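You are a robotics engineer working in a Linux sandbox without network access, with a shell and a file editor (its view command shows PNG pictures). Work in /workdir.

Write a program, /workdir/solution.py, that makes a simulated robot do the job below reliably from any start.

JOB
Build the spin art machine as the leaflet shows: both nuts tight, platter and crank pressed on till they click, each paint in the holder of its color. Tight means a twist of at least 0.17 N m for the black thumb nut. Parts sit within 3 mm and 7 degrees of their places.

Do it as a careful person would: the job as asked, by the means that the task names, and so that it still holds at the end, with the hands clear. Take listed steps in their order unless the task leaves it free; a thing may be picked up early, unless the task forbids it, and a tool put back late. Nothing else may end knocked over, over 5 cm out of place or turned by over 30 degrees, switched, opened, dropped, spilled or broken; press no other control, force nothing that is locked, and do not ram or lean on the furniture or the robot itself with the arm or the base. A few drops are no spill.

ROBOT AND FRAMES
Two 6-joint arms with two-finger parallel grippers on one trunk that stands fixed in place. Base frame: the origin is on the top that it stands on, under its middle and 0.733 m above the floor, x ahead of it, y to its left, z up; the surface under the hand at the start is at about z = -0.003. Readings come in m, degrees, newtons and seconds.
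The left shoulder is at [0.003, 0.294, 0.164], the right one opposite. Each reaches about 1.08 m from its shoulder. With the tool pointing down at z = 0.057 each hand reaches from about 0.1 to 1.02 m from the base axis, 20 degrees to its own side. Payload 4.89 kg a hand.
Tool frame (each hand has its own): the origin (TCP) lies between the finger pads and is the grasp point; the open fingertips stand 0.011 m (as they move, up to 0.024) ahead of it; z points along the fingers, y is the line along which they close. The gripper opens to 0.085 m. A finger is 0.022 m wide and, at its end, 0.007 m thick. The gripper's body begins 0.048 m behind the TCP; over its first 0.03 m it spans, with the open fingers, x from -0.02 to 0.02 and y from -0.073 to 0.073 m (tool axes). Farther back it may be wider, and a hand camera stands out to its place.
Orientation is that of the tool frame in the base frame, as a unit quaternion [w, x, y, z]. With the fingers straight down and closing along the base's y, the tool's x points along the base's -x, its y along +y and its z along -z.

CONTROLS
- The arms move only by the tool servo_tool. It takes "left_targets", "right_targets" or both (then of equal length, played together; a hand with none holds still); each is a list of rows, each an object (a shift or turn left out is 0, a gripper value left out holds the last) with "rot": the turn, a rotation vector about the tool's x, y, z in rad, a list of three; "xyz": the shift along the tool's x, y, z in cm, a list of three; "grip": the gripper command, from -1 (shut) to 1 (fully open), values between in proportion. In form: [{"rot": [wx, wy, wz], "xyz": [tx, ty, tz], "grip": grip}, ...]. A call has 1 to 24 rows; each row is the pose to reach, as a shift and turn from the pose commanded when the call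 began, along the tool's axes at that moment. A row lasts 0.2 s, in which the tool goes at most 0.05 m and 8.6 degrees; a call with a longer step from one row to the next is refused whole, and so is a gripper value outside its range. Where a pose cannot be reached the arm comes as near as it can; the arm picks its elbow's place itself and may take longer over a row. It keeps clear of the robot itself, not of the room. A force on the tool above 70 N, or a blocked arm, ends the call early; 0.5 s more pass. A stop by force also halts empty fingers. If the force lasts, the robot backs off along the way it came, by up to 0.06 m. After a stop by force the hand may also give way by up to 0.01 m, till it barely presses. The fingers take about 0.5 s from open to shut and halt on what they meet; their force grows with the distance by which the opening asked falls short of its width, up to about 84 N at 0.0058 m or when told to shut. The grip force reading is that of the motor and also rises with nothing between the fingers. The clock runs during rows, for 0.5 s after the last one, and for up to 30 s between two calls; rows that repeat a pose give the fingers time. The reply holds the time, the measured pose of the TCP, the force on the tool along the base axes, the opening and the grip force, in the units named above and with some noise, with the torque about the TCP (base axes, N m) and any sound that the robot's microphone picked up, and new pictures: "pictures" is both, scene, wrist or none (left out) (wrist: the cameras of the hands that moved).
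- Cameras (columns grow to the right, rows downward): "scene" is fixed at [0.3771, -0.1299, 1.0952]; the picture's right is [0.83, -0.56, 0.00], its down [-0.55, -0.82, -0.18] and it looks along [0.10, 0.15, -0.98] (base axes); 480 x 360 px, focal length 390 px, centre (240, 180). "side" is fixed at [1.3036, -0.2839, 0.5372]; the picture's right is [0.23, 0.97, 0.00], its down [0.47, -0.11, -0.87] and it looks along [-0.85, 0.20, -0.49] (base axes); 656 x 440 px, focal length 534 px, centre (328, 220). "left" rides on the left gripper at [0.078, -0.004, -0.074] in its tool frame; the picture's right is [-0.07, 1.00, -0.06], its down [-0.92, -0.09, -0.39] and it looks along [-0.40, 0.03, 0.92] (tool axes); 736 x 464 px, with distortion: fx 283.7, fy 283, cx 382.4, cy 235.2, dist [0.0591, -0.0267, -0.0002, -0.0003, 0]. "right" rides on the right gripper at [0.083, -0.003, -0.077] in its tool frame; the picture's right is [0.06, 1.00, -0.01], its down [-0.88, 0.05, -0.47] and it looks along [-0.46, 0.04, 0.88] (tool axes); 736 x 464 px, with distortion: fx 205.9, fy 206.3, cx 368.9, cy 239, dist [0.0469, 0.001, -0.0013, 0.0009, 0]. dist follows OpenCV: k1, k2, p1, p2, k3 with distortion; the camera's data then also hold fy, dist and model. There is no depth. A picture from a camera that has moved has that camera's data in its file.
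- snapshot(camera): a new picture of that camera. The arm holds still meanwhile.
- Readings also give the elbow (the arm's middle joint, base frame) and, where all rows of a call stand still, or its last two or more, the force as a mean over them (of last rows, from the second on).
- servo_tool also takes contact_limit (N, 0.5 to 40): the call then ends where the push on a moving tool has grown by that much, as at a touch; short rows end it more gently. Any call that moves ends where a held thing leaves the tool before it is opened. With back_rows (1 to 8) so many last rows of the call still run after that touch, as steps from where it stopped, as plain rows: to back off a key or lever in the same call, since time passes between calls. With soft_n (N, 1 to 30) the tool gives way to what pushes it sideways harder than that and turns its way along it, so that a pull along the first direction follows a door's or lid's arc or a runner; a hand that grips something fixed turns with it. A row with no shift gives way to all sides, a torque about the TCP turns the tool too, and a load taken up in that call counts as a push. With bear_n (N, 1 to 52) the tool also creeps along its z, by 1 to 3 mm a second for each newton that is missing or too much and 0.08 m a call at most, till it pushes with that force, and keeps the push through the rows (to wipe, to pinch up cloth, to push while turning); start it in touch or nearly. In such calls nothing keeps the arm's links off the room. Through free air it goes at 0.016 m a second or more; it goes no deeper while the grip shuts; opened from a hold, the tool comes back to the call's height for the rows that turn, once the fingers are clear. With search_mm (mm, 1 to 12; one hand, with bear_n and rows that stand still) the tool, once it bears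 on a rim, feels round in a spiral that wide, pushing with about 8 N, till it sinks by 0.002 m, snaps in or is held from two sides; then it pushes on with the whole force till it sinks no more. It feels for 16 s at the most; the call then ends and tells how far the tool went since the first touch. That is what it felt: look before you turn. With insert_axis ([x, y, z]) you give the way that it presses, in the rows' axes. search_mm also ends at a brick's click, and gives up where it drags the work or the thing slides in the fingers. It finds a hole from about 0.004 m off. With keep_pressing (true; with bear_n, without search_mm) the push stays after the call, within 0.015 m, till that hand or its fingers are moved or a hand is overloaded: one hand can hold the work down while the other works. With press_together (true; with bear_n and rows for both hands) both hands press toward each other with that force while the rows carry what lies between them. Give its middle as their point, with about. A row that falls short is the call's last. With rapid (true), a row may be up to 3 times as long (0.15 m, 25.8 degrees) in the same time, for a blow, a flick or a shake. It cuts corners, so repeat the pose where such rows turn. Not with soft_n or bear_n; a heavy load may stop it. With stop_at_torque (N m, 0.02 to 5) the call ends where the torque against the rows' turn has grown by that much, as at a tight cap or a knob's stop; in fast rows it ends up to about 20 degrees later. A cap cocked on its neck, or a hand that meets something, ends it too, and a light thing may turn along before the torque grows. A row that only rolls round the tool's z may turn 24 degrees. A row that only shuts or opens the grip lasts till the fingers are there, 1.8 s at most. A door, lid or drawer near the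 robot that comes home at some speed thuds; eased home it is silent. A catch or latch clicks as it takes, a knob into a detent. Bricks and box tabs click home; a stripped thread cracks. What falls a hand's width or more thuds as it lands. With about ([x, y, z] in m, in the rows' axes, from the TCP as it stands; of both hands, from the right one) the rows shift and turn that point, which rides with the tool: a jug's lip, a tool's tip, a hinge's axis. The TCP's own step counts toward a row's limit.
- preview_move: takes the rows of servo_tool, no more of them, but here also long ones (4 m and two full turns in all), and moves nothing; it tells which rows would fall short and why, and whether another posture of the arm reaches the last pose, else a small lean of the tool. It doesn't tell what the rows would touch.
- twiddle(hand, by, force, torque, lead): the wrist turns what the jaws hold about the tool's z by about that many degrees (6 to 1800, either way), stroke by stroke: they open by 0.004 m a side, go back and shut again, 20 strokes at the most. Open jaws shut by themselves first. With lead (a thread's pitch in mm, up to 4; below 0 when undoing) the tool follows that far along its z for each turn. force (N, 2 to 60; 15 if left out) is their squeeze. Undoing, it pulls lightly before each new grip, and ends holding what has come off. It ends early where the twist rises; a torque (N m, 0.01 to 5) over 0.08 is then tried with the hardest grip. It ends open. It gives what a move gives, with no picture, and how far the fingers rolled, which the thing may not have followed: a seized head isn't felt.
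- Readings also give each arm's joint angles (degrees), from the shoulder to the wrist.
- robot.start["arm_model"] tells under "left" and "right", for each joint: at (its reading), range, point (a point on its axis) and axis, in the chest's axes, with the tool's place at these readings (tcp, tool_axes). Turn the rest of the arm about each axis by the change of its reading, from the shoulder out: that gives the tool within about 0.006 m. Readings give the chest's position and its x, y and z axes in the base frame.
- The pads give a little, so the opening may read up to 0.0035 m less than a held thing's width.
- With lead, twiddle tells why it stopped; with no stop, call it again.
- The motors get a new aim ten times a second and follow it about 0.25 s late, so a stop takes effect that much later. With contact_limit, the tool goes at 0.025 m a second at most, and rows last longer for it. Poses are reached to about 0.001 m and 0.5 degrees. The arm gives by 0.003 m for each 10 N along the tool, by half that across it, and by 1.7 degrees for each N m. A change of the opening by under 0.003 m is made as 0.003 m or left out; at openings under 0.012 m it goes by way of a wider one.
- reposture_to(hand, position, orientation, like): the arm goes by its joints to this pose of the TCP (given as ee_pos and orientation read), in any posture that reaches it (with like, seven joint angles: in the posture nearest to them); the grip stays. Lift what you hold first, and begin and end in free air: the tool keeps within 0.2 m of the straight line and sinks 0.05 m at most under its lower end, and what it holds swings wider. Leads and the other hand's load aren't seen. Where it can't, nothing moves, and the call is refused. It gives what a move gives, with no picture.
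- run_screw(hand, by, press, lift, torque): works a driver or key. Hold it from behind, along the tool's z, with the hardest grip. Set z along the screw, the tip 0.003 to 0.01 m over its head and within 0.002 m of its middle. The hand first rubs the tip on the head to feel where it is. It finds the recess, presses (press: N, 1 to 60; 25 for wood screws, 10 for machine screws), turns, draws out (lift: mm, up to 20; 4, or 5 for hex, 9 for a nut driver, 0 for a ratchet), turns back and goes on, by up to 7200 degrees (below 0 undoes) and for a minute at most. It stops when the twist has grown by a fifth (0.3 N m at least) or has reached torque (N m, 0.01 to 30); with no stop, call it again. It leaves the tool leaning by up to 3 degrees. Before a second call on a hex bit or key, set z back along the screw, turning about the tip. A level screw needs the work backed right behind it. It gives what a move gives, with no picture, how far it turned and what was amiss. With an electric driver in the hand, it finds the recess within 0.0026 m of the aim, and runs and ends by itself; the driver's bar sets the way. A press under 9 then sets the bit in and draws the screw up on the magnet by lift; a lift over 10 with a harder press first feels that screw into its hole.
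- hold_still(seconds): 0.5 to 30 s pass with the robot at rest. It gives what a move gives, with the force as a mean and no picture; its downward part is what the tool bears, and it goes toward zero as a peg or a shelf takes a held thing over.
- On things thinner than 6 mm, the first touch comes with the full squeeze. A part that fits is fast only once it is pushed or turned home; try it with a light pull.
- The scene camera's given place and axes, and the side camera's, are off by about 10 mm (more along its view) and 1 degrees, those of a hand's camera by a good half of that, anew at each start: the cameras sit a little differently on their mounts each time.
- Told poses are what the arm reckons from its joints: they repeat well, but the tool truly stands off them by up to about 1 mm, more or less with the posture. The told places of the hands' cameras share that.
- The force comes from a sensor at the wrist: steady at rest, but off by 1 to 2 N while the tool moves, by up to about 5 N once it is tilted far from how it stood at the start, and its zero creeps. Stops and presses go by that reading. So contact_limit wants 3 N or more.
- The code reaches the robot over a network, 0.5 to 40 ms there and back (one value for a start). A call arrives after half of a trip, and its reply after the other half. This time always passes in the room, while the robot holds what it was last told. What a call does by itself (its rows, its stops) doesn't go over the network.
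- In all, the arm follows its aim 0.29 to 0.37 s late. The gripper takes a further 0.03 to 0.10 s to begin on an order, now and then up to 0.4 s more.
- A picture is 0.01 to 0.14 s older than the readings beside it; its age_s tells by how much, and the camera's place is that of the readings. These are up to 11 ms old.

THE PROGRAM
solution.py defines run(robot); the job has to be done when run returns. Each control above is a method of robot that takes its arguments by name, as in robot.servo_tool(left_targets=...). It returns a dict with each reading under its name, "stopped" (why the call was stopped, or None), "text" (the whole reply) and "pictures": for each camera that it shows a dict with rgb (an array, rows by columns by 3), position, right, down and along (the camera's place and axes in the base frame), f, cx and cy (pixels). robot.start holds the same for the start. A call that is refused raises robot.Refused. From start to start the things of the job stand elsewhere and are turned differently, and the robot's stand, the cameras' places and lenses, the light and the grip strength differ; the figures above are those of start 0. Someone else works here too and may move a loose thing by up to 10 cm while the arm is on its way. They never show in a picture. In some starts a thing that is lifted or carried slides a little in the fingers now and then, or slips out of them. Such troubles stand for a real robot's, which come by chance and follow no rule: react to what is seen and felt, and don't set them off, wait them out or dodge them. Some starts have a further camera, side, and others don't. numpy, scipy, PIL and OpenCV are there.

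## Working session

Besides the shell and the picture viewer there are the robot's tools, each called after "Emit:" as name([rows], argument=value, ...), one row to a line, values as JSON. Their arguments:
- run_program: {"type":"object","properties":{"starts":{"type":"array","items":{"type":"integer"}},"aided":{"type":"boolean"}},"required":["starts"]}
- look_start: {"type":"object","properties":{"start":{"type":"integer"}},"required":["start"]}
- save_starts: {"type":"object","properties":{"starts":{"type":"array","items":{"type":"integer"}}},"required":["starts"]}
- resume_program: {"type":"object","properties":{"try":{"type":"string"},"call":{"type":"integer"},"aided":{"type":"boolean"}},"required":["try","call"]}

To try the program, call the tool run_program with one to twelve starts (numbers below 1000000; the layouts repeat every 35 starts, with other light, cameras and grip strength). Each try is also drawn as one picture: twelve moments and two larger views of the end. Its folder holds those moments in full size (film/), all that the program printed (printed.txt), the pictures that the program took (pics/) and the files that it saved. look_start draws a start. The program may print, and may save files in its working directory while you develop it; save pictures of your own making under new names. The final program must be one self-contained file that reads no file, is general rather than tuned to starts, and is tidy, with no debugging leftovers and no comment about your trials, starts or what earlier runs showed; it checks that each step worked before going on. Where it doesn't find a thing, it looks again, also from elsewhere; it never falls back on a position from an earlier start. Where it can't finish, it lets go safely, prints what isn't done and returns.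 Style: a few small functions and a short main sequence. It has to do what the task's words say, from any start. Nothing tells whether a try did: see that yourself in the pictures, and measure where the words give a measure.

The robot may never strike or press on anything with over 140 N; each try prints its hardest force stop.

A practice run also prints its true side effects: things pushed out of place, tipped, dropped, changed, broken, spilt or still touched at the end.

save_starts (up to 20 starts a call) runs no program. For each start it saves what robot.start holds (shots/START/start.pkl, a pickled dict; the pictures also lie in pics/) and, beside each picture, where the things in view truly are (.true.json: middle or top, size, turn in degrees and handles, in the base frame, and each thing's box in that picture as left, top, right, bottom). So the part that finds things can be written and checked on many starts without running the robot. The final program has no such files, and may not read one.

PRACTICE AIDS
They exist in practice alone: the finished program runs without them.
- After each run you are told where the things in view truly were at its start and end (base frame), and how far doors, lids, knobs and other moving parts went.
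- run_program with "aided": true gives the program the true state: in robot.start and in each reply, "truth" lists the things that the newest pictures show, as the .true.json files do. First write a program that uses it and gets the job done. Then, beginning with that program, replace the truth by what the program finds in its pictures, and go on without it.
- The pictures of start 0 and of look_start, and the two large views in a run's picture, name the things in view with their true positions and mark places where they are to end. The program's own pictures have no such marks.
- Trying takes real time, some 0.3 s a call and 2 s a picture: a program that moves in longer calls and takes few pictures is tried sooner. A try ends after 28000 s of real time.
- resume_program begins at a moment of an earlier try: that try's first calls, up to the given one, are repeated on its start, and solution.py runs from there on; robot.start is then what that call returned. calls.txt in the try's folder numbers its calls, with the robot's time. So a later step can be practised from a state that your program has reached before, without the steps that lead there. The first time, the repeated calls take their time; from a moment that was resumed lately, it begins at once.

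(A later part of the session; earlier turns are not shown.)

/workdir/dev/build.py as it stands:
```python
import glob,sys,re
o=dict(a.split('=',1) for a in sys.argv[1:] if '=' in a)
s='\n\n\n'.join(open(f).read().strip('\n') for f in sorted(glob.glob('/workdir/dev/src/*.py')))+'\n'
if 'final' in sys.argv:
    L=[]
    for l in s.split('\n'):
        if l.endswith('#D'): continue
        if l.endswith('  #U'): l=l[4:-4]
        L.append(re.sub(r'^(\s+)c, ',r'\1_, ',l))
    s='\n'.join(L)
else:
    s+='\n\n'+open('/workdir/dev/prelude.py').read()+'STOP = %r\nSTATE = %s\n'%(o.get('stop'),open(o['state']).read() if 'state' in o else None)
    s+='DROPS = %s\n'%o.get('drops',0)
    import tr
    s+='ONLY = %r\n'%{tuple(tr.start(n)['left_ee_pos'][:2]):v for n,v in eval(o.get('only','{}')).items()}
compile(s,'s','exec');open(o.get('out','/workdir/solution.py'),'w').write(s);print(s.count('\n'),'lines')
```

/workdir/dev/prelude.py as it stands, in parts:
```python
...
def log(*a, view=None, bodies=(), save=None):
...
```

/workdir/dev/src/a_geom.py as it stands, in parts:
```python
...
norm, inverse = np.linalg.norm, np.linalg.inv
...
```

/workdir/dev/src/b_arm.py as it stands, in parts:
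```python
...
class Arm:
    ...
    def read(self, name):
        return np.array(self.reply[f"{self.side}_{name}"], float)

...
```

Emit:
run_program(starts=[153,154,155,156,157,158,159,160,161,162,163,172], aided=true)

```text
start 153: the program ran to its end; ended at 1314 s after 684 calls; force stops 0; side effects: sa yellow paint on the floor; picture: runs/020_start153/film.png
truly, at the start (base frame, m): spin art base middle [0.506, -0.056, 0.039], turned 91.0 degrees; purple gear middle [0.715, -0.327, 0.035], turned 84.0 degrees; green gear middle [0.566, 0.33, 0.02], turned 11.0 degrees; orange gear middle [0.47, -0.405, 0.035], turned 46.0 degrees; gear bridge middle [0.656, -0.053, 0.01], turned 90.0 degrees; splash guard middle [0.47, 0.236, 0.02], turned -57.0 degrees; red paint dropper middle [0.41, 0.317, 0.035], turned 38.0 degrees; yellow paint dropper middle [0.339, 0.081, 0.005], turned -87.0 degrees; blue paint dropper middle [0.636, 0.356, 0.035], turned 120.0 degrees; black thumb nut middle [0.674, -0.373, 0.013], turned -123.0 degrees; black thumb nut middle [0.726, 0.293, 0.001], turned 59.0 degrees; white platter middle [0.397, -0.262, 0.018], turned -143.0 degrees; red crank middle [0.641, -0.468, 0.013], turned 76.0 degrees; grey work board middle [0.551, -0.055, -0.001], turned 91.0 degrees
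truly, at the end (base frame, m): spin art base middle [0.506, -0.057, 0.039], turned 92.0 degrees; purple gear middle [0.484, -0.004, 0.051], turned -102.0 degrees; green gear middle [0.486, -0.058, 0.036], turned -123.0 degrees; orange gear middle [0.487, -0.112, 0.051], turned 48.0 degrees; gear bridge middle [0.485, -0.059, 0.058], turned -89.0 degrees; splash guard middle [0.47, 0.236, 0.02], turned -57.0 degrees; red paint dropper middle [0.56, -0.155, 0.051], turned -112.0 degrees; yellow paint dropper middle [0.764, -0.149, -0.72], turned -42.0 degrees; blue paint dropper middle [0.636, 0.356, 0.035], turned 120.0 degrees; black thumb nut middle [0.674, -0.373, 0.013], turned -123.0 degrees; black thumb nut middle [0.726, 0.293, 0.001], turned 59.0 degrees; white platter middle [0.397, -0.262, 0.018], turned -143.0 degrees; red crank middle [0.641, -0.468, 0.013], turned 76.0 degrees
Trying again: the purple gear has moved
Trying again: something slipped out of the right hand
Trying again: something slipped out of the right hand
Trying again: something slipped out of the right hand
Trying again: something slipped out of the left hand
Trying again: something slipped out of the left hand
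Giving up: the yellow paint is not to be found
Not done: yellow paint, blue paint.

start 154: the program ran to its end; ended at 1189 s after 633 calls; force stops 0; side effects: sa yellow paint on the floor; picture: runs/020_start154/film.png
truly, at the start (base frame, m): spin art base middle [0.491, -0.017, 0.035], turned 96.0 degrees; purple gear middle [0.569, -0.429, 0.031], turned 64.0 degrees; green gear middle [0.401, -0.345, 0.017], turned -93.0 degrees; orange gear middle [0.555, -0.357, 0.031], turned 103.0 degrees; gear bridge middle [0.64, -0.002, 0.008], turned 95.0 degrees; splash guard middle [0.422, 0.237, 0.017], turned -150.0 degrees; red paint dropper middle [0.626, 0.394, 0.031], turned -17.0 degrees; yellow paint dropper middle [0.565, 0.383, 0.031], turned -102.0 degrees; blue paint dropper middle [0.602, 0.31, 0.031], turned 42.0 degrees; black thumb nut middle [0.681, -0.292, 0.01], turned 159.0 degrees; black thumb nut middle [0.669, 0.212, 0.01], turned -175.0 degrees; white platter middle [0.422, 0.388, 0.015], turned 150.0 degrees; red crank middle [0.684, -0.362, 0.011], turned 111.0 degrees; grey work board middle [0.536, -0.012, -0.003], turned 96.0 degrees; spin art leaflet middle [0.185, -0.035, 0.124], turned 98.0 degrees
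truly, at the end (base frame, m): spin art base middle [0.491, -0.017, 0.035], turned 96.0 degrees; purple gear middle [0.468, 0.032, 0.046], turned -86.0 degrees; green gear middle [0.472, -0.018, 0.032], turned -180.0 degrees; orange gear middle [0.478, -0.069, 0.046], turned 93.0 degrees; gear bridge middle [0.473, -0.019, 0.052], turned -85.0 degrees; splash guard middle [0.422, 0.237, 0.017], turned -150.0 degrees; red paint dropper middle [0.549, -0.105, 0.046], turned 172.0 degrees; yellow paint dropper middle [0.775, -0.028, -0.722], turned -63.0 degrees; blue paint dropper middle [0.602, 0.31, 0.031], turned 42.0 degrees; black thumb nut middle [0.681, -0.292, 0.01], turned 159.0 degrees; black thumb nut middle [0.669, 0.212, 0.01], turned -175.0 degrees; white platter middle [0.422, 0.388, 0.015], turned 150.0 degrees; red crank middle [0.684, -0.362, 0.011], turned 111.0 degrees
Trying again: something slipped out of the left hand
Trying again: something slipped out of the right hand
Trying again: something slipped out of the right hand
Trying again: something slipped out of the left hand
Trying again: something slipped out of the left hand
Giving up: the yellow paint is not to be found
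Not done: yellow paint, blue paint.

start 155: the program ran to its end; ended at 668 s after 371 calls; force stops 0; side effects: none; picture: runs/020_start155/film.png
truly, at the start (base frame, m): spin art base middle [0.482, -0.011, 0.044], turned 92.0 degrees; purple gear middle [0.662, -0.336, 0.039], turned 119.0 degrees; green gear middle [0.414, -0.295, 0.026], turned 57.0 degrees; orange gear middle [0.482, -0.412, 0.039], turned -92.0 degrees; gear bridge middle [0.632, -0.005, 0.016], turned 91.0 degrees; splash guard middle [0.411, 0.275, 0.025], turned -98.0 degrees; red paint dropper middle [0.65, 0.387, 0.039], turned -18.0 degrees; yellow paint dropper middle [0.548, 0.217, 0.039], turned 92.0 degrees; blue paint dropper middle [0.678, 0.105, 0.039], turned -113.0 degrees; black thumb nut middle [0.693, -0.152, 0.019], turned -72.0 degrees; black thumb nut middle [0.672, 0.291, 0.019], turned 160.0 degrees; white platter middle [0.559, 0.387, 0.023], turned 88.0 degrees; red crank middle [0.676, -0.286, 0.019], turned 72.0 degrees; grey work board middle [0.527, -0.009, 0.005], turned 92.0 degrees
truly, at the end (base frame, m): spin art base middle [0.462, -0.013, 0.044], turned 93.0 degrees; purple gear middle [0.44, 0.037, 0.054], turned -156.0 degrees; green gear middle [0.443, -0.014, 0.041], turned 163.0 degrees; orange gear middle [0.446, -0.065, 0.055], turned -43.0 degrees; gear bridge middle [0.479, -0.007, 0.044], turned 96.0 degrees; splash guard middle [0.411, 0.275, 0.025], turned -98.0 degrees; red paint dropper middle [0.65, 0.387, 0.039], turned -18.0 degrees; yellow paint dropper middle [0.548, 0.217, 0.039], turned 92.0 degrees; blue paint dropper middle [0.678, 0.105, 0.039], turned -113.0 degrees; black thumb nut middle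 [0.693, -0.152, 0.019], turned -72.0 degrees; black thumb nut middle [0.672, 0.291, 0.019], turned 160.0 degrees; white platter middle [0.559, 0.387, 0.023], turned 88.0 degrees; red crank middle [0.676, -0.286, 0.019], turned 72.0 degrees
Trying again: something slipped out of the right hand
Trying again: something slipped out of the right hand
Trying again: the fingers met something on their way to the bridge
Trying again: the fingers met something on their way to the bridge
Trying again: the fingers met something on their way to the bridge
Trying again: the fingers met something on their way to the bridge
Trying again: the bridge has moved
Trying again: the fingers met something on their way to the bridge
Trying again: the fingers met something on their way to the bridge
Trying again: the fingers met something on their way to the bridge
Giving up: too many mishaps
Not done: bridge, red paint, yellow paint, blue paint.

start 156: the program ran to its end; ended at 870 s after 452 calls; force stops 0; side effects: none; picture: runs/020_start156/film.png
truly, at the start (base frame, m): spin art base middle [0.475, -0.031, 0.039], turned 89.0 degrees; purple gear middle [0.683, -0.338, 0.035], turned -139.0 degrees; green gear middle [0.564, 0.397, 0.021], turned 8.0 degrees; orange gear middle [0.46, -0.435, 0.035], turned -11.0 degrees; gear bridge middle [0.625, -0.032, 0.011], turned 88.0 degrees; splash guard middle [0.441, 0.23, 0.021], turned 51.0 degrees; red paint dropper middle [0.417, 0.323, 0.035], turned -86.0 degrees; yellow paint dropper middle [0.431, 0.362, 0.035], turned 102.0 degrees; blue paint dropper middle [0.657, 0.325, 0.035], turned -23.0 degrees; black thumb nut middle [0.557, -0.203, 0.014], turned 55.0 degrees; black thumb nut middle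 [0.706, 0.275, 0.002], turned 154.0 degrees; white platter middle [0.369, -0.287, 0.019], turned 154.0 degrees; red crank middle [0.6, -0.391, 0.014], turned -49.0 degrees; grey work board middle [0.52, -0.031, 0.001], turned 89.0 degrees; spin art leaflet middle [0.226, -0.006, 0.127], turned 87.0 degrees
truly, at the end (base frame, m): spin art base middle [0.474, -0.031, 0.039], turned 89.0 degrees; purple gear middle [0.455, 0.02, 0.05], turned -77.0 degrees; green gear middle [0.455, -0.031, 0.036], turned -94.0 degrees; orange gear middle [0.454, -0.082, 0.05], turned 51.0 degrees; gear bridge middle [0.455, -0.031, 0.056], turned 89.0 degrees; splash guard middle [0.441, 0.23, 0.021], turned 51.0 degrees; red paint dropper middle [0.5, -0.057, 0.035], turned -100.0 degrees; yellow paint dropper middle [0.431, 0.362, 0.035], turned 102.0 degrees; blue paint dropper middle [0.657, 0.325, 0.035], turned -23.0 degrees; black thumb nut middle [0.557, -0.203, 0.014], turned 55.0 degrees; black thumb nut middle [0.706, 0.275, 0.002], turned 154.0 degrees; white platter middle [0.369, -0.287, 0.019], turned 154.0 degrees; red crank middle [0.6, -0.391, 0.014], turned -49.0 degrees
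Trying again: the bridge has moved
Trying again: something slipped out of the right hand
Trying again: something slipped out of the left hand
Trying again: something slipped out of the left hand
Trying again: something slipped out of the left hand
Trying again: the fingers met something on their way to the red paint
Trying again: the fingers met something on their way to the red paint
Trying again: the fingers met something on their way to the red paint
Trying again: the fingers met something on their way to the red paint
Trying again: the fingers met something on their way to the red paint
Trying again: the fingers met something on their way to the red paint
Trying again: the fingers met something on their way to the red paint
Trying again: the fingers met something on their way to the red paint
Trying again: the fingers met something on their way to the red paint
Giving up: too many mishaps
Not done: red paint, yellow paint, blue paint.

start 157: the program ran to its end; ended at 1244 s after 668 calls; force stops 0; side effects: sa yellow paint on the floor; picture: runs/020_start157/film.png
truly, at the start (base frame, m): spin art base middle [0.542, 0.034, 0.043], turned 95.0 degrees; purple gear middle [0.715, -0.167, 0.038], turned 102.0 degrees; green gear middle [0.461, -0.252, 0.024], turned -160.0 degrees; orange gear middle [0.642, -0.405, 0.027], turned -89.0 degrees; gear bridge middle [0.692, 0.047, 0.014], turned 94.0 degrees; splash guard middle [0.479, 0.292, 0.024], turned 129.0 degrees; red paint dropper middle [0.735, 0.287, 0.038], turned -112.0 degrees; yellow paint dropper middle [0.695, 0.439, 0.038], turned -76.0 degrees; blue paint dropper middle [0.709, 0.391, 0.038], turned -165.0 degrees; black thumb nut middle [0.708, -0.243,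 0.017], turned -150.0 degrees; black thumb nut middle [0.626, 0.428, 0.017], turned -33.0 degrees; white platter middle [0.523, 0.43, 0.022], turned 42.0 degrees; red crank middle [0.788, -0.274, 0.017], turned 115.0 degrees; grey work board middle [0.587, 0.038, 0.003], turned 95.0 degrees; spin art leaflet middle [0.248, 0.052, 0.13], turned 86.0 degrees
truly, at the end (base frame, m): spin art base middle [0.542, 0.034, 0.043], turned 95.0 degrees; purple gear middle [0.518, 0.086, 0.054], turned 99.0 degrees; green gear middle [0.523, 0.032, 0.04], turned 40.0 degrees; orange gear middle [0.527, -0.02, 0.054], turned 87.0 degrees; gear bridge middle [0.523, 0.033, 0.061], turned 95.0 degrees; splash guard middle [0.479, 0.292, 0.024], turned 129.0 degrees; red paint dropper middle [0.601, -0.058, 0.054], turned -108.0 degrees; yellow paint dropper middle [0.924, -0.01, -0.716], turned 137.0 degrees; blue paint dropper middle [0.709, 0.391, 0.038], turned -165.0 degrees; black thumb nut middle [0.708, -0.243, 0.017], turned -150.0 degrees; black thumb nut middle [0.626, 0.428, 0.017], turned -33.0 degrees; white platter middle [0.523, 0.43, 0.022], turned 42.0 degrees; red crank middle [0.788, -0.274, 0.017], turned 115.0 degrees
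Trying again: something slipped out of the left hand
Trying again: something slipped out of the right hand
Trying again: something slipped out of the left hand
Trying again: something slipped out of the left hand
Trying again: something slipped out of the left hand
Giving up: the yellow paint is not to be found
Not done: yellow paint, blue paint.

start 158: the program ran to its end; ended at 1351 s after 543 calls; force stops 0; side effects: none; picture: runs/020_start158/film.png
truly, at the start (base frame, m): spin art base middle [0.518, -0.078, 0.041], turned 91.0 degrees; purple gear middle [0.652, -0.417, 0.037], turned -92.0 degrees; green gear middle [0.426, -0.343, 0.023], turned 102.0 degrees; orange gear middle [0.47, -0.441, 0.037], turned -1.0 degrees; gear bridge middle [0.667, -0.075, 0.013], turned 90.0 degrees; splash guard middle [0.468, 0.159, 0.023], turned -114.0 degrees; red paint dropper middle [0.521, 0.348, 0.037], turned -136.0 degrees; yellow paint dropper middle [0.704, 0.326, 0.037], turned -144.0 degrees; blue paint dropper middle [0.623, 0.351, 0.037], turned -87.0 degrees; black thumb nut middle [0.581, -0.302, 0.016], turned 91.0 degrees; black thumb nut middle [0.429, 0.309, 0.016], turned 60.0 degrees; white platter middle [0.527, 0.283, 0.021], turned 91.0 degrees; red crank middle [0.695, -0.378, 0.016], turned 124.0 degrees; grey work board middle [0.563, -0.077, 0.002], turned 91.0 degrees; spin art leaflet middle [0.219, -0.121, 0.129], turned 86.0 degrees
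truly, at the end (base frame, m): spin art base middle [0.517, -0.077, 0.041], turned 91.0 degrees; purple gear middle [0.497, -0.025, 0.052], turned -45.0 degrees; green gear middle [0.498, -0.077, 0.038], turned 131.0 degrees; orange gear middle [0.499, -0.129, 0.052], turned -120.0 degrees; gear bridge middle [0.555, -0.423, 0.027], turned -2.0 degrees; splash guard middle [0.468, 0.159, 0.023], turned -114.0 degrees; red paint dropper middle [0.521, 0.348, 0.037], turned -136.0 degrees; yellow paint dropper middle [0.704, 0.326, 0.037], turned -144.0 degrees; blue paint dropper middle [0.623, 0.352, 0.037], turned -87.0 degrees; black thumb nut middle [0.581, -0.302, 0.016], turned 91.0 degrees; black thumb nut middle [0.429, 0.309, 0.016], turned 60.0 degrees; white platter middle [0.527, 0.283, 0.021], turned 91.0 degrees; red crank middle [0.695, -0.378, 0.016], turned 124.0 degrees
Trying again: something slipped out of the right hand
Giving up: the bridge is not to be found
Not done: bridge, red paint, yellow paint, blue paint.

start 159: the program ran to its end; ended at 1191 s after 629 calls; force stops 0; side effects: sa yellow paint on the floor; picture: runs/020_start159/film.png
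truly, at the start (base frame, m): spin art base middle [0.413, -0.123, 0.037], turned 137.0 degrees; purple gear middle [0.537, 0.043, 0.033], turned 36.0 degrees; green gear middle [0.146, 0.187, 0.02], turned 168.0 degrees; orange gear middle [0.684, -0.338, 0.033], turned 144.0 degrees; gear bridge middle [0.516, -0.014, 0.01], turned 136.0 degrees; splash guard middle [0.205, 0.003, 0.019], turned 40.0 degrees; red paint dropper middle [0.206, 0.273, 0.033], turned -124.0 degrees; yellow paint dropper middle [0.125, 0.041, 0.033], turned -175.0 degrees; blue paint dropper middle [0.286, 0.19, 0.033], turned 96.0 degrees; black thumb nut middle [0.77, -0.194, 0.013], turned 116.0 degrees; black thumb nut middle [0.421, 0.187, 0.005], turned 114.0 degrees; white platter middle [0.531, -0.391, 0.017], turned 171.0 degrees; red crank middle [0.757, -0.38, 0.011], turned 125.0 degrees; spin art leaflet middle [0.179, -0.258, 0.126], turned 134.0 degrees; grey work board middle [0.444, -0.09, -0.001], turned 137.0 degrees
truly, at the end (base frame, m): spin art base middle [0.409, -0.13, 0.037], turned 132.0 degrees; purple gear middle [0.361, -0.105, 0.048], turned 57.0 degrees; green gear middle [0.396, -0.143, 0.035], turned 77.0 degrees; orange gear middle [0.43, -0.181, 0.048], turned 97.0 degrees; gear bridge middle [0.395, -0.143, 0.055], turned -48.0 degrees; splash guard middle [0.205, 0.003, 0.019], turned 40.0 degrees; red paint dropper middle [0.508, -0.166, 0.048], turned -170.0 degrees; yellow paint dropper middle [1.453, 0.238, -0.726], turned 145.0 degrees; blue paint dropper middle [0.286, 0.19, 0.033], turned 96.0 degrees; black thumb nut middle [0.77, -0.194, 0.013], turned 116.0 degrees; black thumb nut middle [0.421, 0.187, 0.005], turned 114.0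 degrees; white platter middle [0.531, -0.391, 0.017], turned 171.0 degrees; red crank middle [0.757, -0.38, 0.011], turned 125.0 degrees
Trying again: the green gear has moved
Trying again: something slipped out of the left hand
Trying again: something slipped out of the right hand
Trying again: something slipped out of the left hand
Trying again: something slipped out of the left hand
Trying again: something slipped out of the left hand
Giving up: the yellow paint is not to be found
Not done: yellow paint, blue paint.

start 160: the program ran to its end; ended at 922 s after 477 calls; force stops 0; side effects: none; picture: runs/020_start160/film.png
truly, at the start (base frame, m): spin art base middle [0.458, -0.065, 0.035], turned 91.0 degrees; purple gear middle [0.473, -0.396, 0.031], turned 69.0 degrees; green gear middle [0.462, -0.278, 0.017], turned 139.0 degrees; orange gear middle [0.555, -0.409, 0.031], turned 100.0 degrees; gear bridge middle [0.655, -0.058, 0.007], turned 92.0 degrees; splash guard middle [0.441, 0.193, 0.017], turned -135.0 degrees; red paint dropper middle [0.683, 0.363, 0.031], turned 8.0 degrees; yellow paint dropper middle [0.488, 0.415, 0.002], turned 6.0 degrees; blue paint dropper middle [0.679, 0.293, 0.031], turned 122.0 degrees; black thumb nut middle [0.733, -0.335, 0.01], turned -54.0 degrees; black thumb nut middle [0.708, 0.109, 0.01], turned 59.0 degrees; white platter middle [0.412, 0.311, 0.015], turned 132.0 degrees; red crank middle [0.69, -0.389, 0.01], turned -101.0 degrees; grey work board middle [0.551, -0.064, -0.004], turned 93.0 degrees; spin art leaflet middle [0.216, -0.137, 0.123], turned 88.0 degrees
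truly, at the end (base frame, m): spin art base middle [0.459, -0.065, 0.035], turned 91.0 degrees; purple gear middle [0.439, -0.013, 0.046], turned 158.0 degrees; green gear middle [0.439, -0.065, 0.032], turned -103.0 degrees; orange gear middle [0.44, -0.116, 0.046], turned 69.0 degrees; gear bridge middle [0.44, -0.065, 0.053], turned -89.0 degrees; splash guard middle [0.441, 0.193, 0.017], turned -135.0 degrees; red paint dropper middle [0.509, -0.158, 0.046], turned -155.0 degrees; yellow paint dropper middle [0.508, -0.117, 0.046], turned 21.0 degrees; blue paint dropper middle [0.508, -0.074, 0.046], turned 65.0 degrees; black thumb nut middle [0.733, -0.335, 0.01], turned -54.0 degrees; black thumb nut middle [0.708, 0.109, 0.01], turned 59.0 degrees; white platter middle [0.412, 0.311, 0.015], turned 132.0 degrees; red crank middle [0.69, -0.389, 0.01], turned -101.0 degrees
Trying again: something slipped out of the left hand
Trying again: something slipped out of the right hand
Trying again: something slipped out of the right hand
Trying again: something slipped out of the left hand
Trying again: something slipped out of the left hand
Trying again: something slipped out of the left hand
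The spin art machine is built.

start 161: the program ran to its end; ended at 1243 s after 704 calls; force stops 0; side effects: sa blue paint on the floor; picture: runs/020_start161/film.png
truly, at the start (base frame, m): spin art base middle [0.487, -0.029, 0.037], turned 83.0 degrees; purple gear middle [0.594, -0.338, 0.033], turned 156.0 degrees; green gear middle [0.367, -0.338, 0.019], turned 52.0 degrees; orange gear middle [0.614, -0.45, 0.033], turned -77.0 degrees; gear bridge middle [0.636, -0.046, 0.009], turned 82.0 degrees; splash guard middle [0.465, 0.215, 0.019], turned -140.0 degrees; red paint dropper middle [0.591, 0.371, 0.033], turned -52.0 degrees; yellow paint dropper middle [0.728, 0.335, 0.033], turned -106.0 degrees; blue paint dropper middle [0.764, 0.051, 0.004], turned -100.0 degrees; black thumb nut middle [0.578, -0.219, 0.012], turned 117.0 degrees; black thumb nut middle [0.663, 0.357, 0.012], turned -96.0 degrees; white platter middle [0.487, 0.37, 0.017], turned 19.0 degrees; red crank middle [0.708, -0.142, 0.009], turned -81.0 degrees; grey work board middle [0.531, -0.034, -0.002], turned 83.0 degrees; spin art leaflet middle [0.238, 0.029, 0.125], turned 80.0 degrees; purple t-shirt middle [0.438, 0.539, 0.025], its own corners (two of the hem, then the upper outer ends) [[0.525, 0.537, -0.006], [0.45, 0.532, -0.006], [0.403, 0.643, -0.007], [0.487, 0.457, -0.007]], the middle of its top edge [0.353, 0.575, -0.006], 21% lying open
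truly, at the end (base frame, m): spin art base middle [0.483, -0.033, 0.037], turned 83.0 degrees; purple gear middle [0.471, 0.022, 0.048], turned -179.0 degrees; green gear middle [0.464, -0.03, 0.034], turned 84.0 degrees; orange gear middle [0.458, -0.081, 0.048], turned -58.0 degrees; gear bridge middle [0.464, -0.03, 0.055], turned 83.0 degrees; splash guard middle [0.465, 0.215, 0.019], turned -140.0 degrees; red paint dropper middle [0.52, -0.133, 0.048], turned 176.0 degrees; yellow paint dropper middle [0.525, -0.09, 0.048], turned -79.0 degrees; blue paint dropper middle [0.907, -0.064, -0.721], turned 167.0 degrees; black thumb nut middle [0.578, -0.219, 0.012], turned 117.0 degrees; black thumb nut middle [0.663, 0.357, 0.012], turned -96.0 degrees; white platter middle [0.487, 0.37, 0.017], turned 19.0 degrees; red crank middle [0.708, -0.142, 0.009], turned -81.0 degrees
Trying again: something slipped out of the right hand
Trying again: something slipped out of the right hand
Trying again: the fingers met something on their way to the bridge
Trying again: something slipped out of the right hand
Trying again: something slipped out of the left hand
Trying again: something slipped out of the left hand
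Trying again: something slipped out of the right hand
Giving up: the blue paint is not to be found
Not done: blue paint.

start 162: the program ran to its end; ended at 1117 s after 619 calls; force stops 0; side effects: sa yellow paint on the floor; picture: runs/020_start162/film.png
truly, at the start (base frame, m): spin art base middle [0.479, 0.035, 0.042], turned 92.0 degrees; purple gear middle [0.434, -0.309, 0.037], turned 63.0 degrees; green gear middle [0.646, -0.375, 0.023], turned 4.0 degrees; orange gear middle [0.495, -0.379, 0.037], turned 99.0 degrees; gear bridge middle [0.628, 0.04, 0.012], turned 91.0 degrees; splash guard middle [0.414, 0.29, 0.022], turned -27.0 degrees; red paint dropper middle [0.68, 0.283, 0.037], turned 147.0 degrees; yellow paint dropper middle [0.642, 0.463, 0.037], turned 150.0 degrees; blue paint dropper middle [0.449, 0.392, 0.037], turned -64.0 degrees; black thumb nut middle [0.689, 0.043, 0.015], turned -125.0 degrees; black thumb nut middle [0.364, 0.132, 0.015], turned -129.0 degrees; white platter middle [0.543, 0.454, 0.02], turned -140.0 degrees; red crank middle [0.418, -0.217, 0.016], turned 116.0 degrees; grey work board middle [0.524, 0.036, 0.001], turned 92.0 degrees
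truly, at the end (base frame, m): spin art base middle [0.479, 0.035, 0.042], turned 92.0 degrees; purple gear middle [0.456, 0.088, 0.053], turned 87.0 degrees; green gear middle [0.458, 0.034, 0.039], turned -167.0 degrees; orange gear middle [0.461, -0.021, 0.053], turned -3.0 degrees; gear bridge middle [0.458, 0.034, 0.06], turned -88.0 degrees; splash guard middle [0.414, 0.29, 0.022], turned -27.0 degrees; red paint dropper middle [0.535, -0.062, 0.053], turned -41.0 degrees; yellow paint dropper middle [0.869, 0.127, -0.717], turned -103.0 degrees; blue paint dropper middle [0.449, 0.392, 0.037], turned -64.0 degrees; black thumb nut middle [0.689, 0.043, 0.015], turned -125.0 degrees; black thumb nut middle [0.364, 0.132, 0.015], turned -129.0 degrees; white platter middle [0.543, 0.454, 0.02], turned -140.0 degrees; red crank middle [0.418, -0.217, 0.016], turned 116.0 degrees
Trying again: something slipped out of the left hand
Trying again: something slipped out of the left hand
Trying again: something slipped out of the left hand
Trying again: something slipped out of the left hand
Trying again: something slipped out of the left hand
Giving up: the yellow paint is not to be found
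Not done: yellow paint, blue paint.

start 163: the program ran to its end; ended at 890 s after 487 calls; force stops 0; side effects: none; picture: runs/020_start163/film.png
truly, at the start (base frame, m): spin art base middle [0.446, 0.026, 0.035], turned -89.0 degrees; purple gear middle [0.707, 0.044, 0.031], turned 174.0 degrees; green gear middle [0.429, -0.202, 0.017], turned -149.0 degrees; orange gear middle [0.532, -0.422, 0.02], turned 15.0 degrees; gear bridge middle [0.648, 0.031, 0.007], turned 91.0 degrees; splash guard middle [0.447, 0.296, 0.017], turned -99.0 degrees; red paint dropper middle [0.605, 0.38, 0.031], turned 146.0 degrees; yellow paint dropper middle [0.704, 0.148, 0.031], turned 19.0 degrees; blue paint dropper middle [0.618, 0.305, 0.031], turned 92.0 degrees; black thumb nut middle [0.711, -0.289, 0.01], turned -158.0 degrees; black thumb nut middle [0.502, 0.483, -0.002], turned 120.0 degrees; white platter middle [0.686, 0.387, 0.015], turned 58.0 degrees; red crank middle [0.721, -0.131, 0.01], turned 125.0 degrees; grey work board middle [0.543, 0.027, -0.004], turned 92.0 degrees; spin art leaflet middle [0.193, -0.018, 0.123], turned 97.0 degrees
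truly, at the end (base frame, m): spin art base middle [0.444, 0.029, 0.035], turned -88.0 degrees; purple gear middle [0.464, -0.023, 0.046], turned 135.0 degrees; green gear middle [0.463, 0.029, 0.032], turned -52.0 degrees; orange gear middle [0.462, 0.082, 0.046], turned -32.0 degrees; gear bridge middle [0.463, 0.029, 0.053], turned -89.0 degrees; splash guard middle [0.447, 0.296, 0.017], turned -99.0 degrees; red paint dropper middle [0.391, 0.123, 0.046], turned 119.0 degrees; yellow paint dropper middle [0.393, 0.081, 0.046], turned 110.0 degrees; blue paint dropper middle [0.394, 0.038, 0.046], turned 143.0 degrees; black thumb nut middle [0.711, -0.289, 0.01], turned -158.0 degrees; black thumb nut middle [0.502, 0.483, -0.002], turned 120.0 degrees; white platter middle [0.686, 0.387, 0.015], turned 58.0 degrees; red crank middle [0.721, -0.131, 0.01], turned 125.0 degrees
Trying again: something slipped out of the left hand
Trying again: something slipped out of the left hand
Trying again: something slipped out of the left hand
Trying again: something slipped out of the left hand
Trying again: something slipped out of the left hand
Trying again: something slipped out of the left hand
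The spin art machine is built.

start 172: the program ran to its end; ended at 1387 s after 751 calls; force stops 0; side effects: sa blue paint on the floor; picture: runs/020_start172/film.png
truly, at the start (base frame, m): spin art base middle [0.433, 0.004, 0.038], turned 92.0 degrees; purple gear middle [0.635, -0.059, 0.034], turned -20.0 degrees; green gear middle [0.367, -0.207, 0.02], turned 87.0 degrees; orange gear middle [0.477, -0.438, 0.022], turned 107.0 degrees; gear bridge middle [0.583, 0.009, 0.01], turned 91.0 degrees; splash guard middle [0.374, 0.23, 0.019], turned 150.0 degrees; red paint dropper middle [0.449, 0.464, 0.005], turned 1.0 degrees; yellow paint dropper middle [0.5, 0.449, 0.022], turned 98.0 degrees; blue paint dropper middle [0.632, 0.385, 0.034], turned 61.0 degrees; black thumb nut middle [0.57, -0.313, 0.013], turned 45.0 degrees; black thumb nut middle [0.66, 0.087, 0.005], turned -93.0 degrees; white platter middle [0.354, 0.404, 0.017], turned -117.0 degrees; red crank middle [0.624, -0.28, 0.013], turned 145.0 degrees; grey work board middle [0.478, 0.006, -0.001], turned 92.0 degrees; spin art leaflet middle [0.174, -0.015, 0.126], turned 92.0 degrees
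truly, at the end (base frame, m): spin art base middle [0.433, 0.004, 0.038], turned 92.0 degrees; purple gear middle [0.412, 0.056, 0.049], turned 79.0 degrees; green gear middle [0.414, 0.003, 0.035], turned 177.0 degrees; orange gear middle [0.416, -0.049, 0.049], turned -53.0 degrees; gear bridge middle [0.414, 0.004, 0.055], turned -88.0 degrees; splash guard middle [0.374, 0.23, 0.019], turned 150.0 degrees; red paint dropper middle [0.486, -0.089, 0.049], turned 129.0 degrees; yellow paint dropper middle [0.484, -0.046, 0.049], turned 93.0 degrees; blue paint dropper middle [0.831, -0.073, -0.72], turned 142.0 degrees; black thumb nut middle [0.57, -0.313, 0.013], turned 45.0 degrees; black thumb nut middle [0.66, 0.087, 0.005], turned -93.0 degrees; white platter middle [0.354, 0.404, 0.017], turned -117.0 degrees; red crank middle [0.624, -0.28, 0.013], turned 145.0 degrees; spin art leaflet middle [0.179, -0.01, 0.126], turned 94.0 degrees; grey work board middle [0.478, 0.006, -0.001], turned 92.0 degrees
Trying again: something slipped out of the left hand
Trying again: something slipped out of the right hand
Trying again: something slipped out of the right hand
Trying again: the red paint has moved
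Trying again: something slipped out of the left hand
Trying again: something slipped out of the left hand
Trying again: the yellow paint has moved
Trying again: something slipped out of the left hand
Giving up: the blue paint is not to be found
```

```bash
cd /workdir/dev; python build.py final; python - <<'E'
import glob,re,numpy as np
R=[]
for d in sorted(glob.glob('/workdir/runs/01[89]_*')+glob.glob('/workdir/runs/020_*')):
    L=open(d+'/log.txt').read().split('\n')
    for i,l in enumerate(L):
        m=re.search(r'DROP (\w+) paint \[(.*?)\] height (\d+) in base \[(.*?)\]',l)
        if m:
            T=[]
            for k in L[i+1:]:
                if ' grasp ' in k or '=====' in k: break
                q=re.search(r' T %s paint dropper \((.*?)\) (\d+)'%m[1],k)
                if q: T.append((np.array(eval(q[1])),int(q[2])))
            p=np.array(m[2].split(),float);b=np.array(m[4].split(),float)
            if T: R.append((abs(b[0])<165 and -100<b[1]<60,int(m[3]),'%s h%s (%d,%d) d%d%s'%(d.split('start')[1],m[3],b[0],b[1],1e3*np.linalg.norm((T[-1][0]-p)[:2]),' FLOOR' if T[-1][0][2]<-.1 else ' up' if T[-1][1]<30 else '')))
for o in 0,1: print(o,' | '.join(r[2] for r in sorted(R) if r[0]==o))
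E
```

```text
1641 lines
0 152 h23 (188,-155) d1 up | 125 h34 (345,-132) d43 | 126 h36 (-304,19) d81 | 120 h38 (25,-152) d16 up | 126 h38 (235,-134) d33 up | 120 h79 (114,-234) d37 | 125 h80 (200,-210) d63 | 126 h80 (373,-230) d58 | 136 h80 (384,-123) d14 up | 121 h81 (370,-8) d16 up | 152 h90 (29,-180) d32 | 127 h105 (310,-30) d15 up | 115 h128 (247,33) d43 | 129 h129 (351,68) d11 up | 136 h130 (96,96) d48
1 119 h35 (-55,-72) d1 up | 131 h36 (-100,-72) d0 up | 134 h36 (-55,-72) d1 up | 133 h44 (-55,-72) d0 up | 132 h46 (-55,-72) d1 up | 111 h50 (-64,-94) d53 up | 160 h51 (-10,-72) d68 | 172 h51 (-55,-72) d87 | 111 h52 (-55,-72) d1 up | 123 h52 (-100,-72) d1 up | 153 h52 (-55,-72) d209 FLOOR | 154 h52 (-100,-72) d72 | 157 h52 (-100,-72) d72 | 161 h52 (-100,-72) d289 up | 161 h52 (-55,-72) d92 | 162 h52 (-55,-72) d367 FLOOR | 172 h52 (-10,-72) d354 FLOOR | 162 h53 (-100,-72) d123 | 172 h53 (-100,-72) d65 | 119 h55 (-100,-72) d16 | 130 h55 (-10,-72) d9 up | 153 h55 (-100,-72) d2 | 156 h55 (-100,-72) d71 | 152 h68 (-55,-72) d43 | 160 h78 (-55,-72) d135 | 157 h79 (-55,-72) d327 FLOOR | 131 h80 (-10,-72) d65 | 132 h80 (-10,-72) d30 | 133 h80 (89,-94) d35 up | 154 h80 (-55,-72) d233 FLOOR | 159 h80 (-100,-72) d23 up | 160 h80 (-100,-72) d51 up | 127 h91 (-55,-72) d0 up | 159 h105 (-55,-72) d1043 FLOOR | 161 h105 (-10,-72) d376 FLOOR | 163 h105 (-100,-72) d30 up | 163 h105 (-17,-60) d129 | 163 h105 (-55,-72) d10 up | 130 h130 (-35,-60) d18
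```

```bash
cd /workdir/runs; for n in 158 155; do echo == $n; awk '/DROP bridge/{f=1} f{print}' 020_start$n/log.txt | grep "bridge\|short\|before\|base m" | cut -c1-140 | awk '{k=$3$4$8$9$10; if(k!=p)print; p=k}' | head -34; done; grep "grasp red\|short by\|before" 020_start156/log.txt | tail -9 | cut -c1-150
```

```text
== 158
 212  383 DROP bridge [ 0.526 -0.074  0.113] height 104 in base [  3. -30.  94.]
 213  388         T gear bridge (0.546, -0.071, 0.052) 53 -143.0
 220  396   base moved [-0.1  0.1  0.2] 0.01 deg sup 0.66 [o025]
 227  403   seek bridge [ 0.492 -0.13 ] 0.77 (array([ 0.5458, -0.0703,  0.0515]), 53)
 234  419   seek bridge [ 0.496 -0.126] 0.80 (array([ 0.546 , -0.0701,  0.0516]), 53)
 234  419 grasp bridge at [ 0.5478 -0.0735  0.0488] tilt 53 right cost 37.1 pitch 90 tooltilt 38 gripz 5 crowd 0.0 leaf 0
 236  431   before grasp 0.73 [-0.1  0.2  0. ] [o027]
 237  434   short by -0.3 None
 239  437         T gear bridge (0.546, -0.07, 0.082) 53 -143.0
 239  437 set down bridge [ 0.554 -0.407  0.043] cost 4.5 tilt 28 tooltilt 62
 240  444         T gear bridge (0.546, -0.071, 0.189) 53 -143.0
 241  449         T gear bridge (0.554, -0.409, 0.195) 28 -3.0
 242  450         T gear bridge (0.554, -0.409, 0.196) 28 -3.0
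 243  452         T gear bridge (0.554, -0.409, 0.072) 28 -2.0
 244  455         T gear bridge (0.553, -0.409, 0.047) 28 -3.0
 245  456         T gear bridge (0.555, -0.423, 0.027) 90 -2.0
 254  469   seek bridge [ 0.508 -0.418] 0.17 (array([ 0.5373, -0.4242,  0.0358]), 38)
 282  536   seek bridge [ 0.5   -0.134] 0.07 (array([ 0.4913, -0.0723,  0.0314]), 4)
 282  536   seek bridge [ 0.432 -0.658] 0.10 (array([ 0.3937, -0.6573,  0.0659]), 10)
 282  536   seek bridge [0.296 0.418] 0.20 (array([0.4687, 0.3507, 0.0584]), 56)
 282  536   seek bridge [ 0.216 -0.378] 0.20 (array([0.4687, 0.3507, 0.0584]), 56)
 282  536   seek bridge [0.476 0.374] 0.20 (array([0.4687, 0.3507, 0.0584]), 56)
 282  536   seek bridge [ 0.648 -0.43 ] 0.20 (array([0.4687, 0.3507, 0.0584]), 56)
 289  574   seek bridge [0.48  0.382] 0.10 (array([0.3187, 0.4087, 0.0122]), 24)
 319  648   seek bridge [ 0.5   -0.134] 0.07 (array([ 0.4899, -0.0731,  0.0266]), 11)
 319  648   seek bridge [ 0.516 -0.634] 0.17 (array([ 0.5447, -0.4203,  0.0244]), 34)
 319  648   seek bridge [0.3  0.41] 0.17 (array([ 0.5447, -0.4203,  0.0244]), 34)
 319  648   seek bridge [ 0.22  -0.374] 0.17 (array([ 0.5447, -0.4203,  0.0244]), 34)
 319  648   seek bridge [0.476 0.374] 0.17 (array([ 0.5447, -0.4203,  0.0244]), 34)
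 327  691   seek bridge [ 0.6   -0.422] 0.14 (array([ 0.5412, -0.4267,  0.0313]), 40)
 355  758   seek bridge [ 0.5   -0.134] 0.05 (array([ 0.491 , -0.0683,  0.0366]), 11)
 355  758   seek bridge [ 0.212 -0.37 ] 0.08 (array([ 0.1153, -0.5289,  0.0518]), 13)
 355  758   seek bridge [0.296 0.418] 0.22 (array([0.4697, 0.3521, 0.0474]), 7)
 355  758   seek bridge [ 0.576 -0.426] 0.55 (array([ 0.5417, -0.4224,  0.047 ]), 83)
== 155
 214  385 DROP bridge [ 0.463 -0.012  0.106] height 95 in base [ 0.  0. 85.]
 215  387         T gear bridge (0.5, -0.005, 0.044) 6 96.0
 222  396   base moved [-0.4 -0.3  0.4] 0.00 deg sup 0.42 [o025]
 229  403   seek bridge [ 0.476 -0.062] 0.72 (array([ 0.4993, -0.0049,  0.0448]), 6)
 236  412   seek bridge [ 0.48  -0.062] 0.71 (array([ 0.4993, -0.005 ,  0.0446]), 6)
 236  412 grasp bridge at [ 0.4992 -0.0054  0.0399] tilt 6 right cost 70.3 pitch -35 tooltilt 30 gripz 2 crowd 7.4 leaf 0
 240  424   before grasp 0.80 [ 0.2 -0.3  0. ] [o027]
 241  427   short by 1.1 None
 242  428         T gear bridge (0.5, -0.004, 0.044) 5 96.0
 243  430         T gear bridge (0.499, -0.006, 0.044) 6 96.0
 252  441   seek bridge [ 0.476 -0.062] 0.73 (array([ 0.4981, -0.0064,  0.045 ]), 6)
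 252  441 grasp bridge at [ 0.4979 -0.0069  0.0403] tilt 6 right cost 79.7 pitch -12 tooltilt 8 gripz 2 crowd 8.9 leaf 0
 255  453   before grasp 0.79 [ 0.5 -0.2  0. ] [o028]
 256  455   short by 11.2 stopped in row 9 (right hand): the force on the tool changed by as much as was asked; the commanded pose now lies 
 256  455 TROUBLE the fingers met something on their way to the bridge
 257  457         T gear bridge (0.497, -0.006, 0.044) 6 96.0
 265  466   seek bridge [ 0.476 -0.062] 0.72 (array([ 0.4965, -0.0065,  0.045 ]), 6)
 265  466 grasp bridge at [ 0.4963 -0.0069  0.0403] tilt 6 right cost 66.0 pitch 12 tooltilt 7 gripz 2 crowd 7.3 leaf 0
 267  475   before grasp 0.85 [0.5 0.3 0. ] [o029]
 268  477   short by 10.5 stopped in row 11 (right hand): the force on the tool changed by as much as was asked; the commanded pose now lies
 268  477 TROUBLE the fingers met something on their way to the bridge
 269  479         T gear bridge (0.496, -0.006, 0.044) 6 96.0
 277  488   seek bridge [ 0.476 -0.062] 0.72 (array([ 0.4951, -0.0064,  0.045 ]), 6)
 277  488 grasp bridge at [ 0.4949 -0.0068  0.0404] tilt 6 right cost 67.1 pitch -24 tooltilt 29 gripz 2 crowd 7.3 leaf 0
 280  502   before grasp 0.73 [0.3 0.6 0. ] [o030]
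 281  505   short by 7.5 stopped in row 12 (right hand): the force on the tool changed by as much as was asked; the commanded pose now lies 
 281  505 TROUBLE the fingers met something on their way to the bridge
 282  506         T gear bridge (0.495, -0.006, 0.044) 6 96.0
 290  515   seek bridge [ 0.472 -0.062] 0.72 (array([ 0.4944, -0.0065,  0.0449]), 6)
 290  515 grasp bridge at [ 0.4943 -0.0069  0.0402] tilt 6 right cost 69.6 pitch 24 tooltilt 29 gripz 2 crowd 7.6 leaf 0
 292  524   before grasp 0.83 [0.3 0.3 0. ] [o031]
 293  527   short by 7.2 stopped in row 11 (right hand): the force on the tool changed by as much as was asked; the commanded pose now lies 
 293  527 TROUBLE the fingers met something on their way to the bridge
 294  528         T gear bridge (0.494, -0.006, 0.044) 6 96.0
 420  787 grasp red paint at [ 0.5033 -0.0816  0.0465] tilt 115 right cost 95.5 pitch 135 tooltilt 32 gripz 18 crowd 3.2 leaf 0
 423  805   before grasp 0.55 [-0.2 -0.2  0. ] [o047]
 424  807   short by 9.3 stopped in row 11 (right hand): the force on the tool changed by as much as was asked; the commanded pose now lies on the row
 433  818 grasp red paint at [ 0.5033 -0.0815  0.0468] tilt 115 right cost 103.8 pitch -135 tooltilt 31 gripz 18 crowd 3.4 leaf 0
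 435  831   before grasp 0.51 [0.3 0.5 0. ] [o048]
 436  834   short by 8.8 stopped in row 12 (right hand): the force on the tool changed by as much as was asked; the commanded pose now lies on the row
 445  845 grasp red paint at [ 0.5037 -0.0822  0.0449] tilt 112 right cost 116.3 pitch -110 tooltilt 28 gripz 18 crowd 3.1 leaf 0
 448  860   before grasp 0.45 [-0.2  0.2  0. ] [o049]
 449  862   short by 11.5 stopped in row 10 (right hand): the force on the tool changed by as much as was asked; the commanded pose now lies on the ro
```

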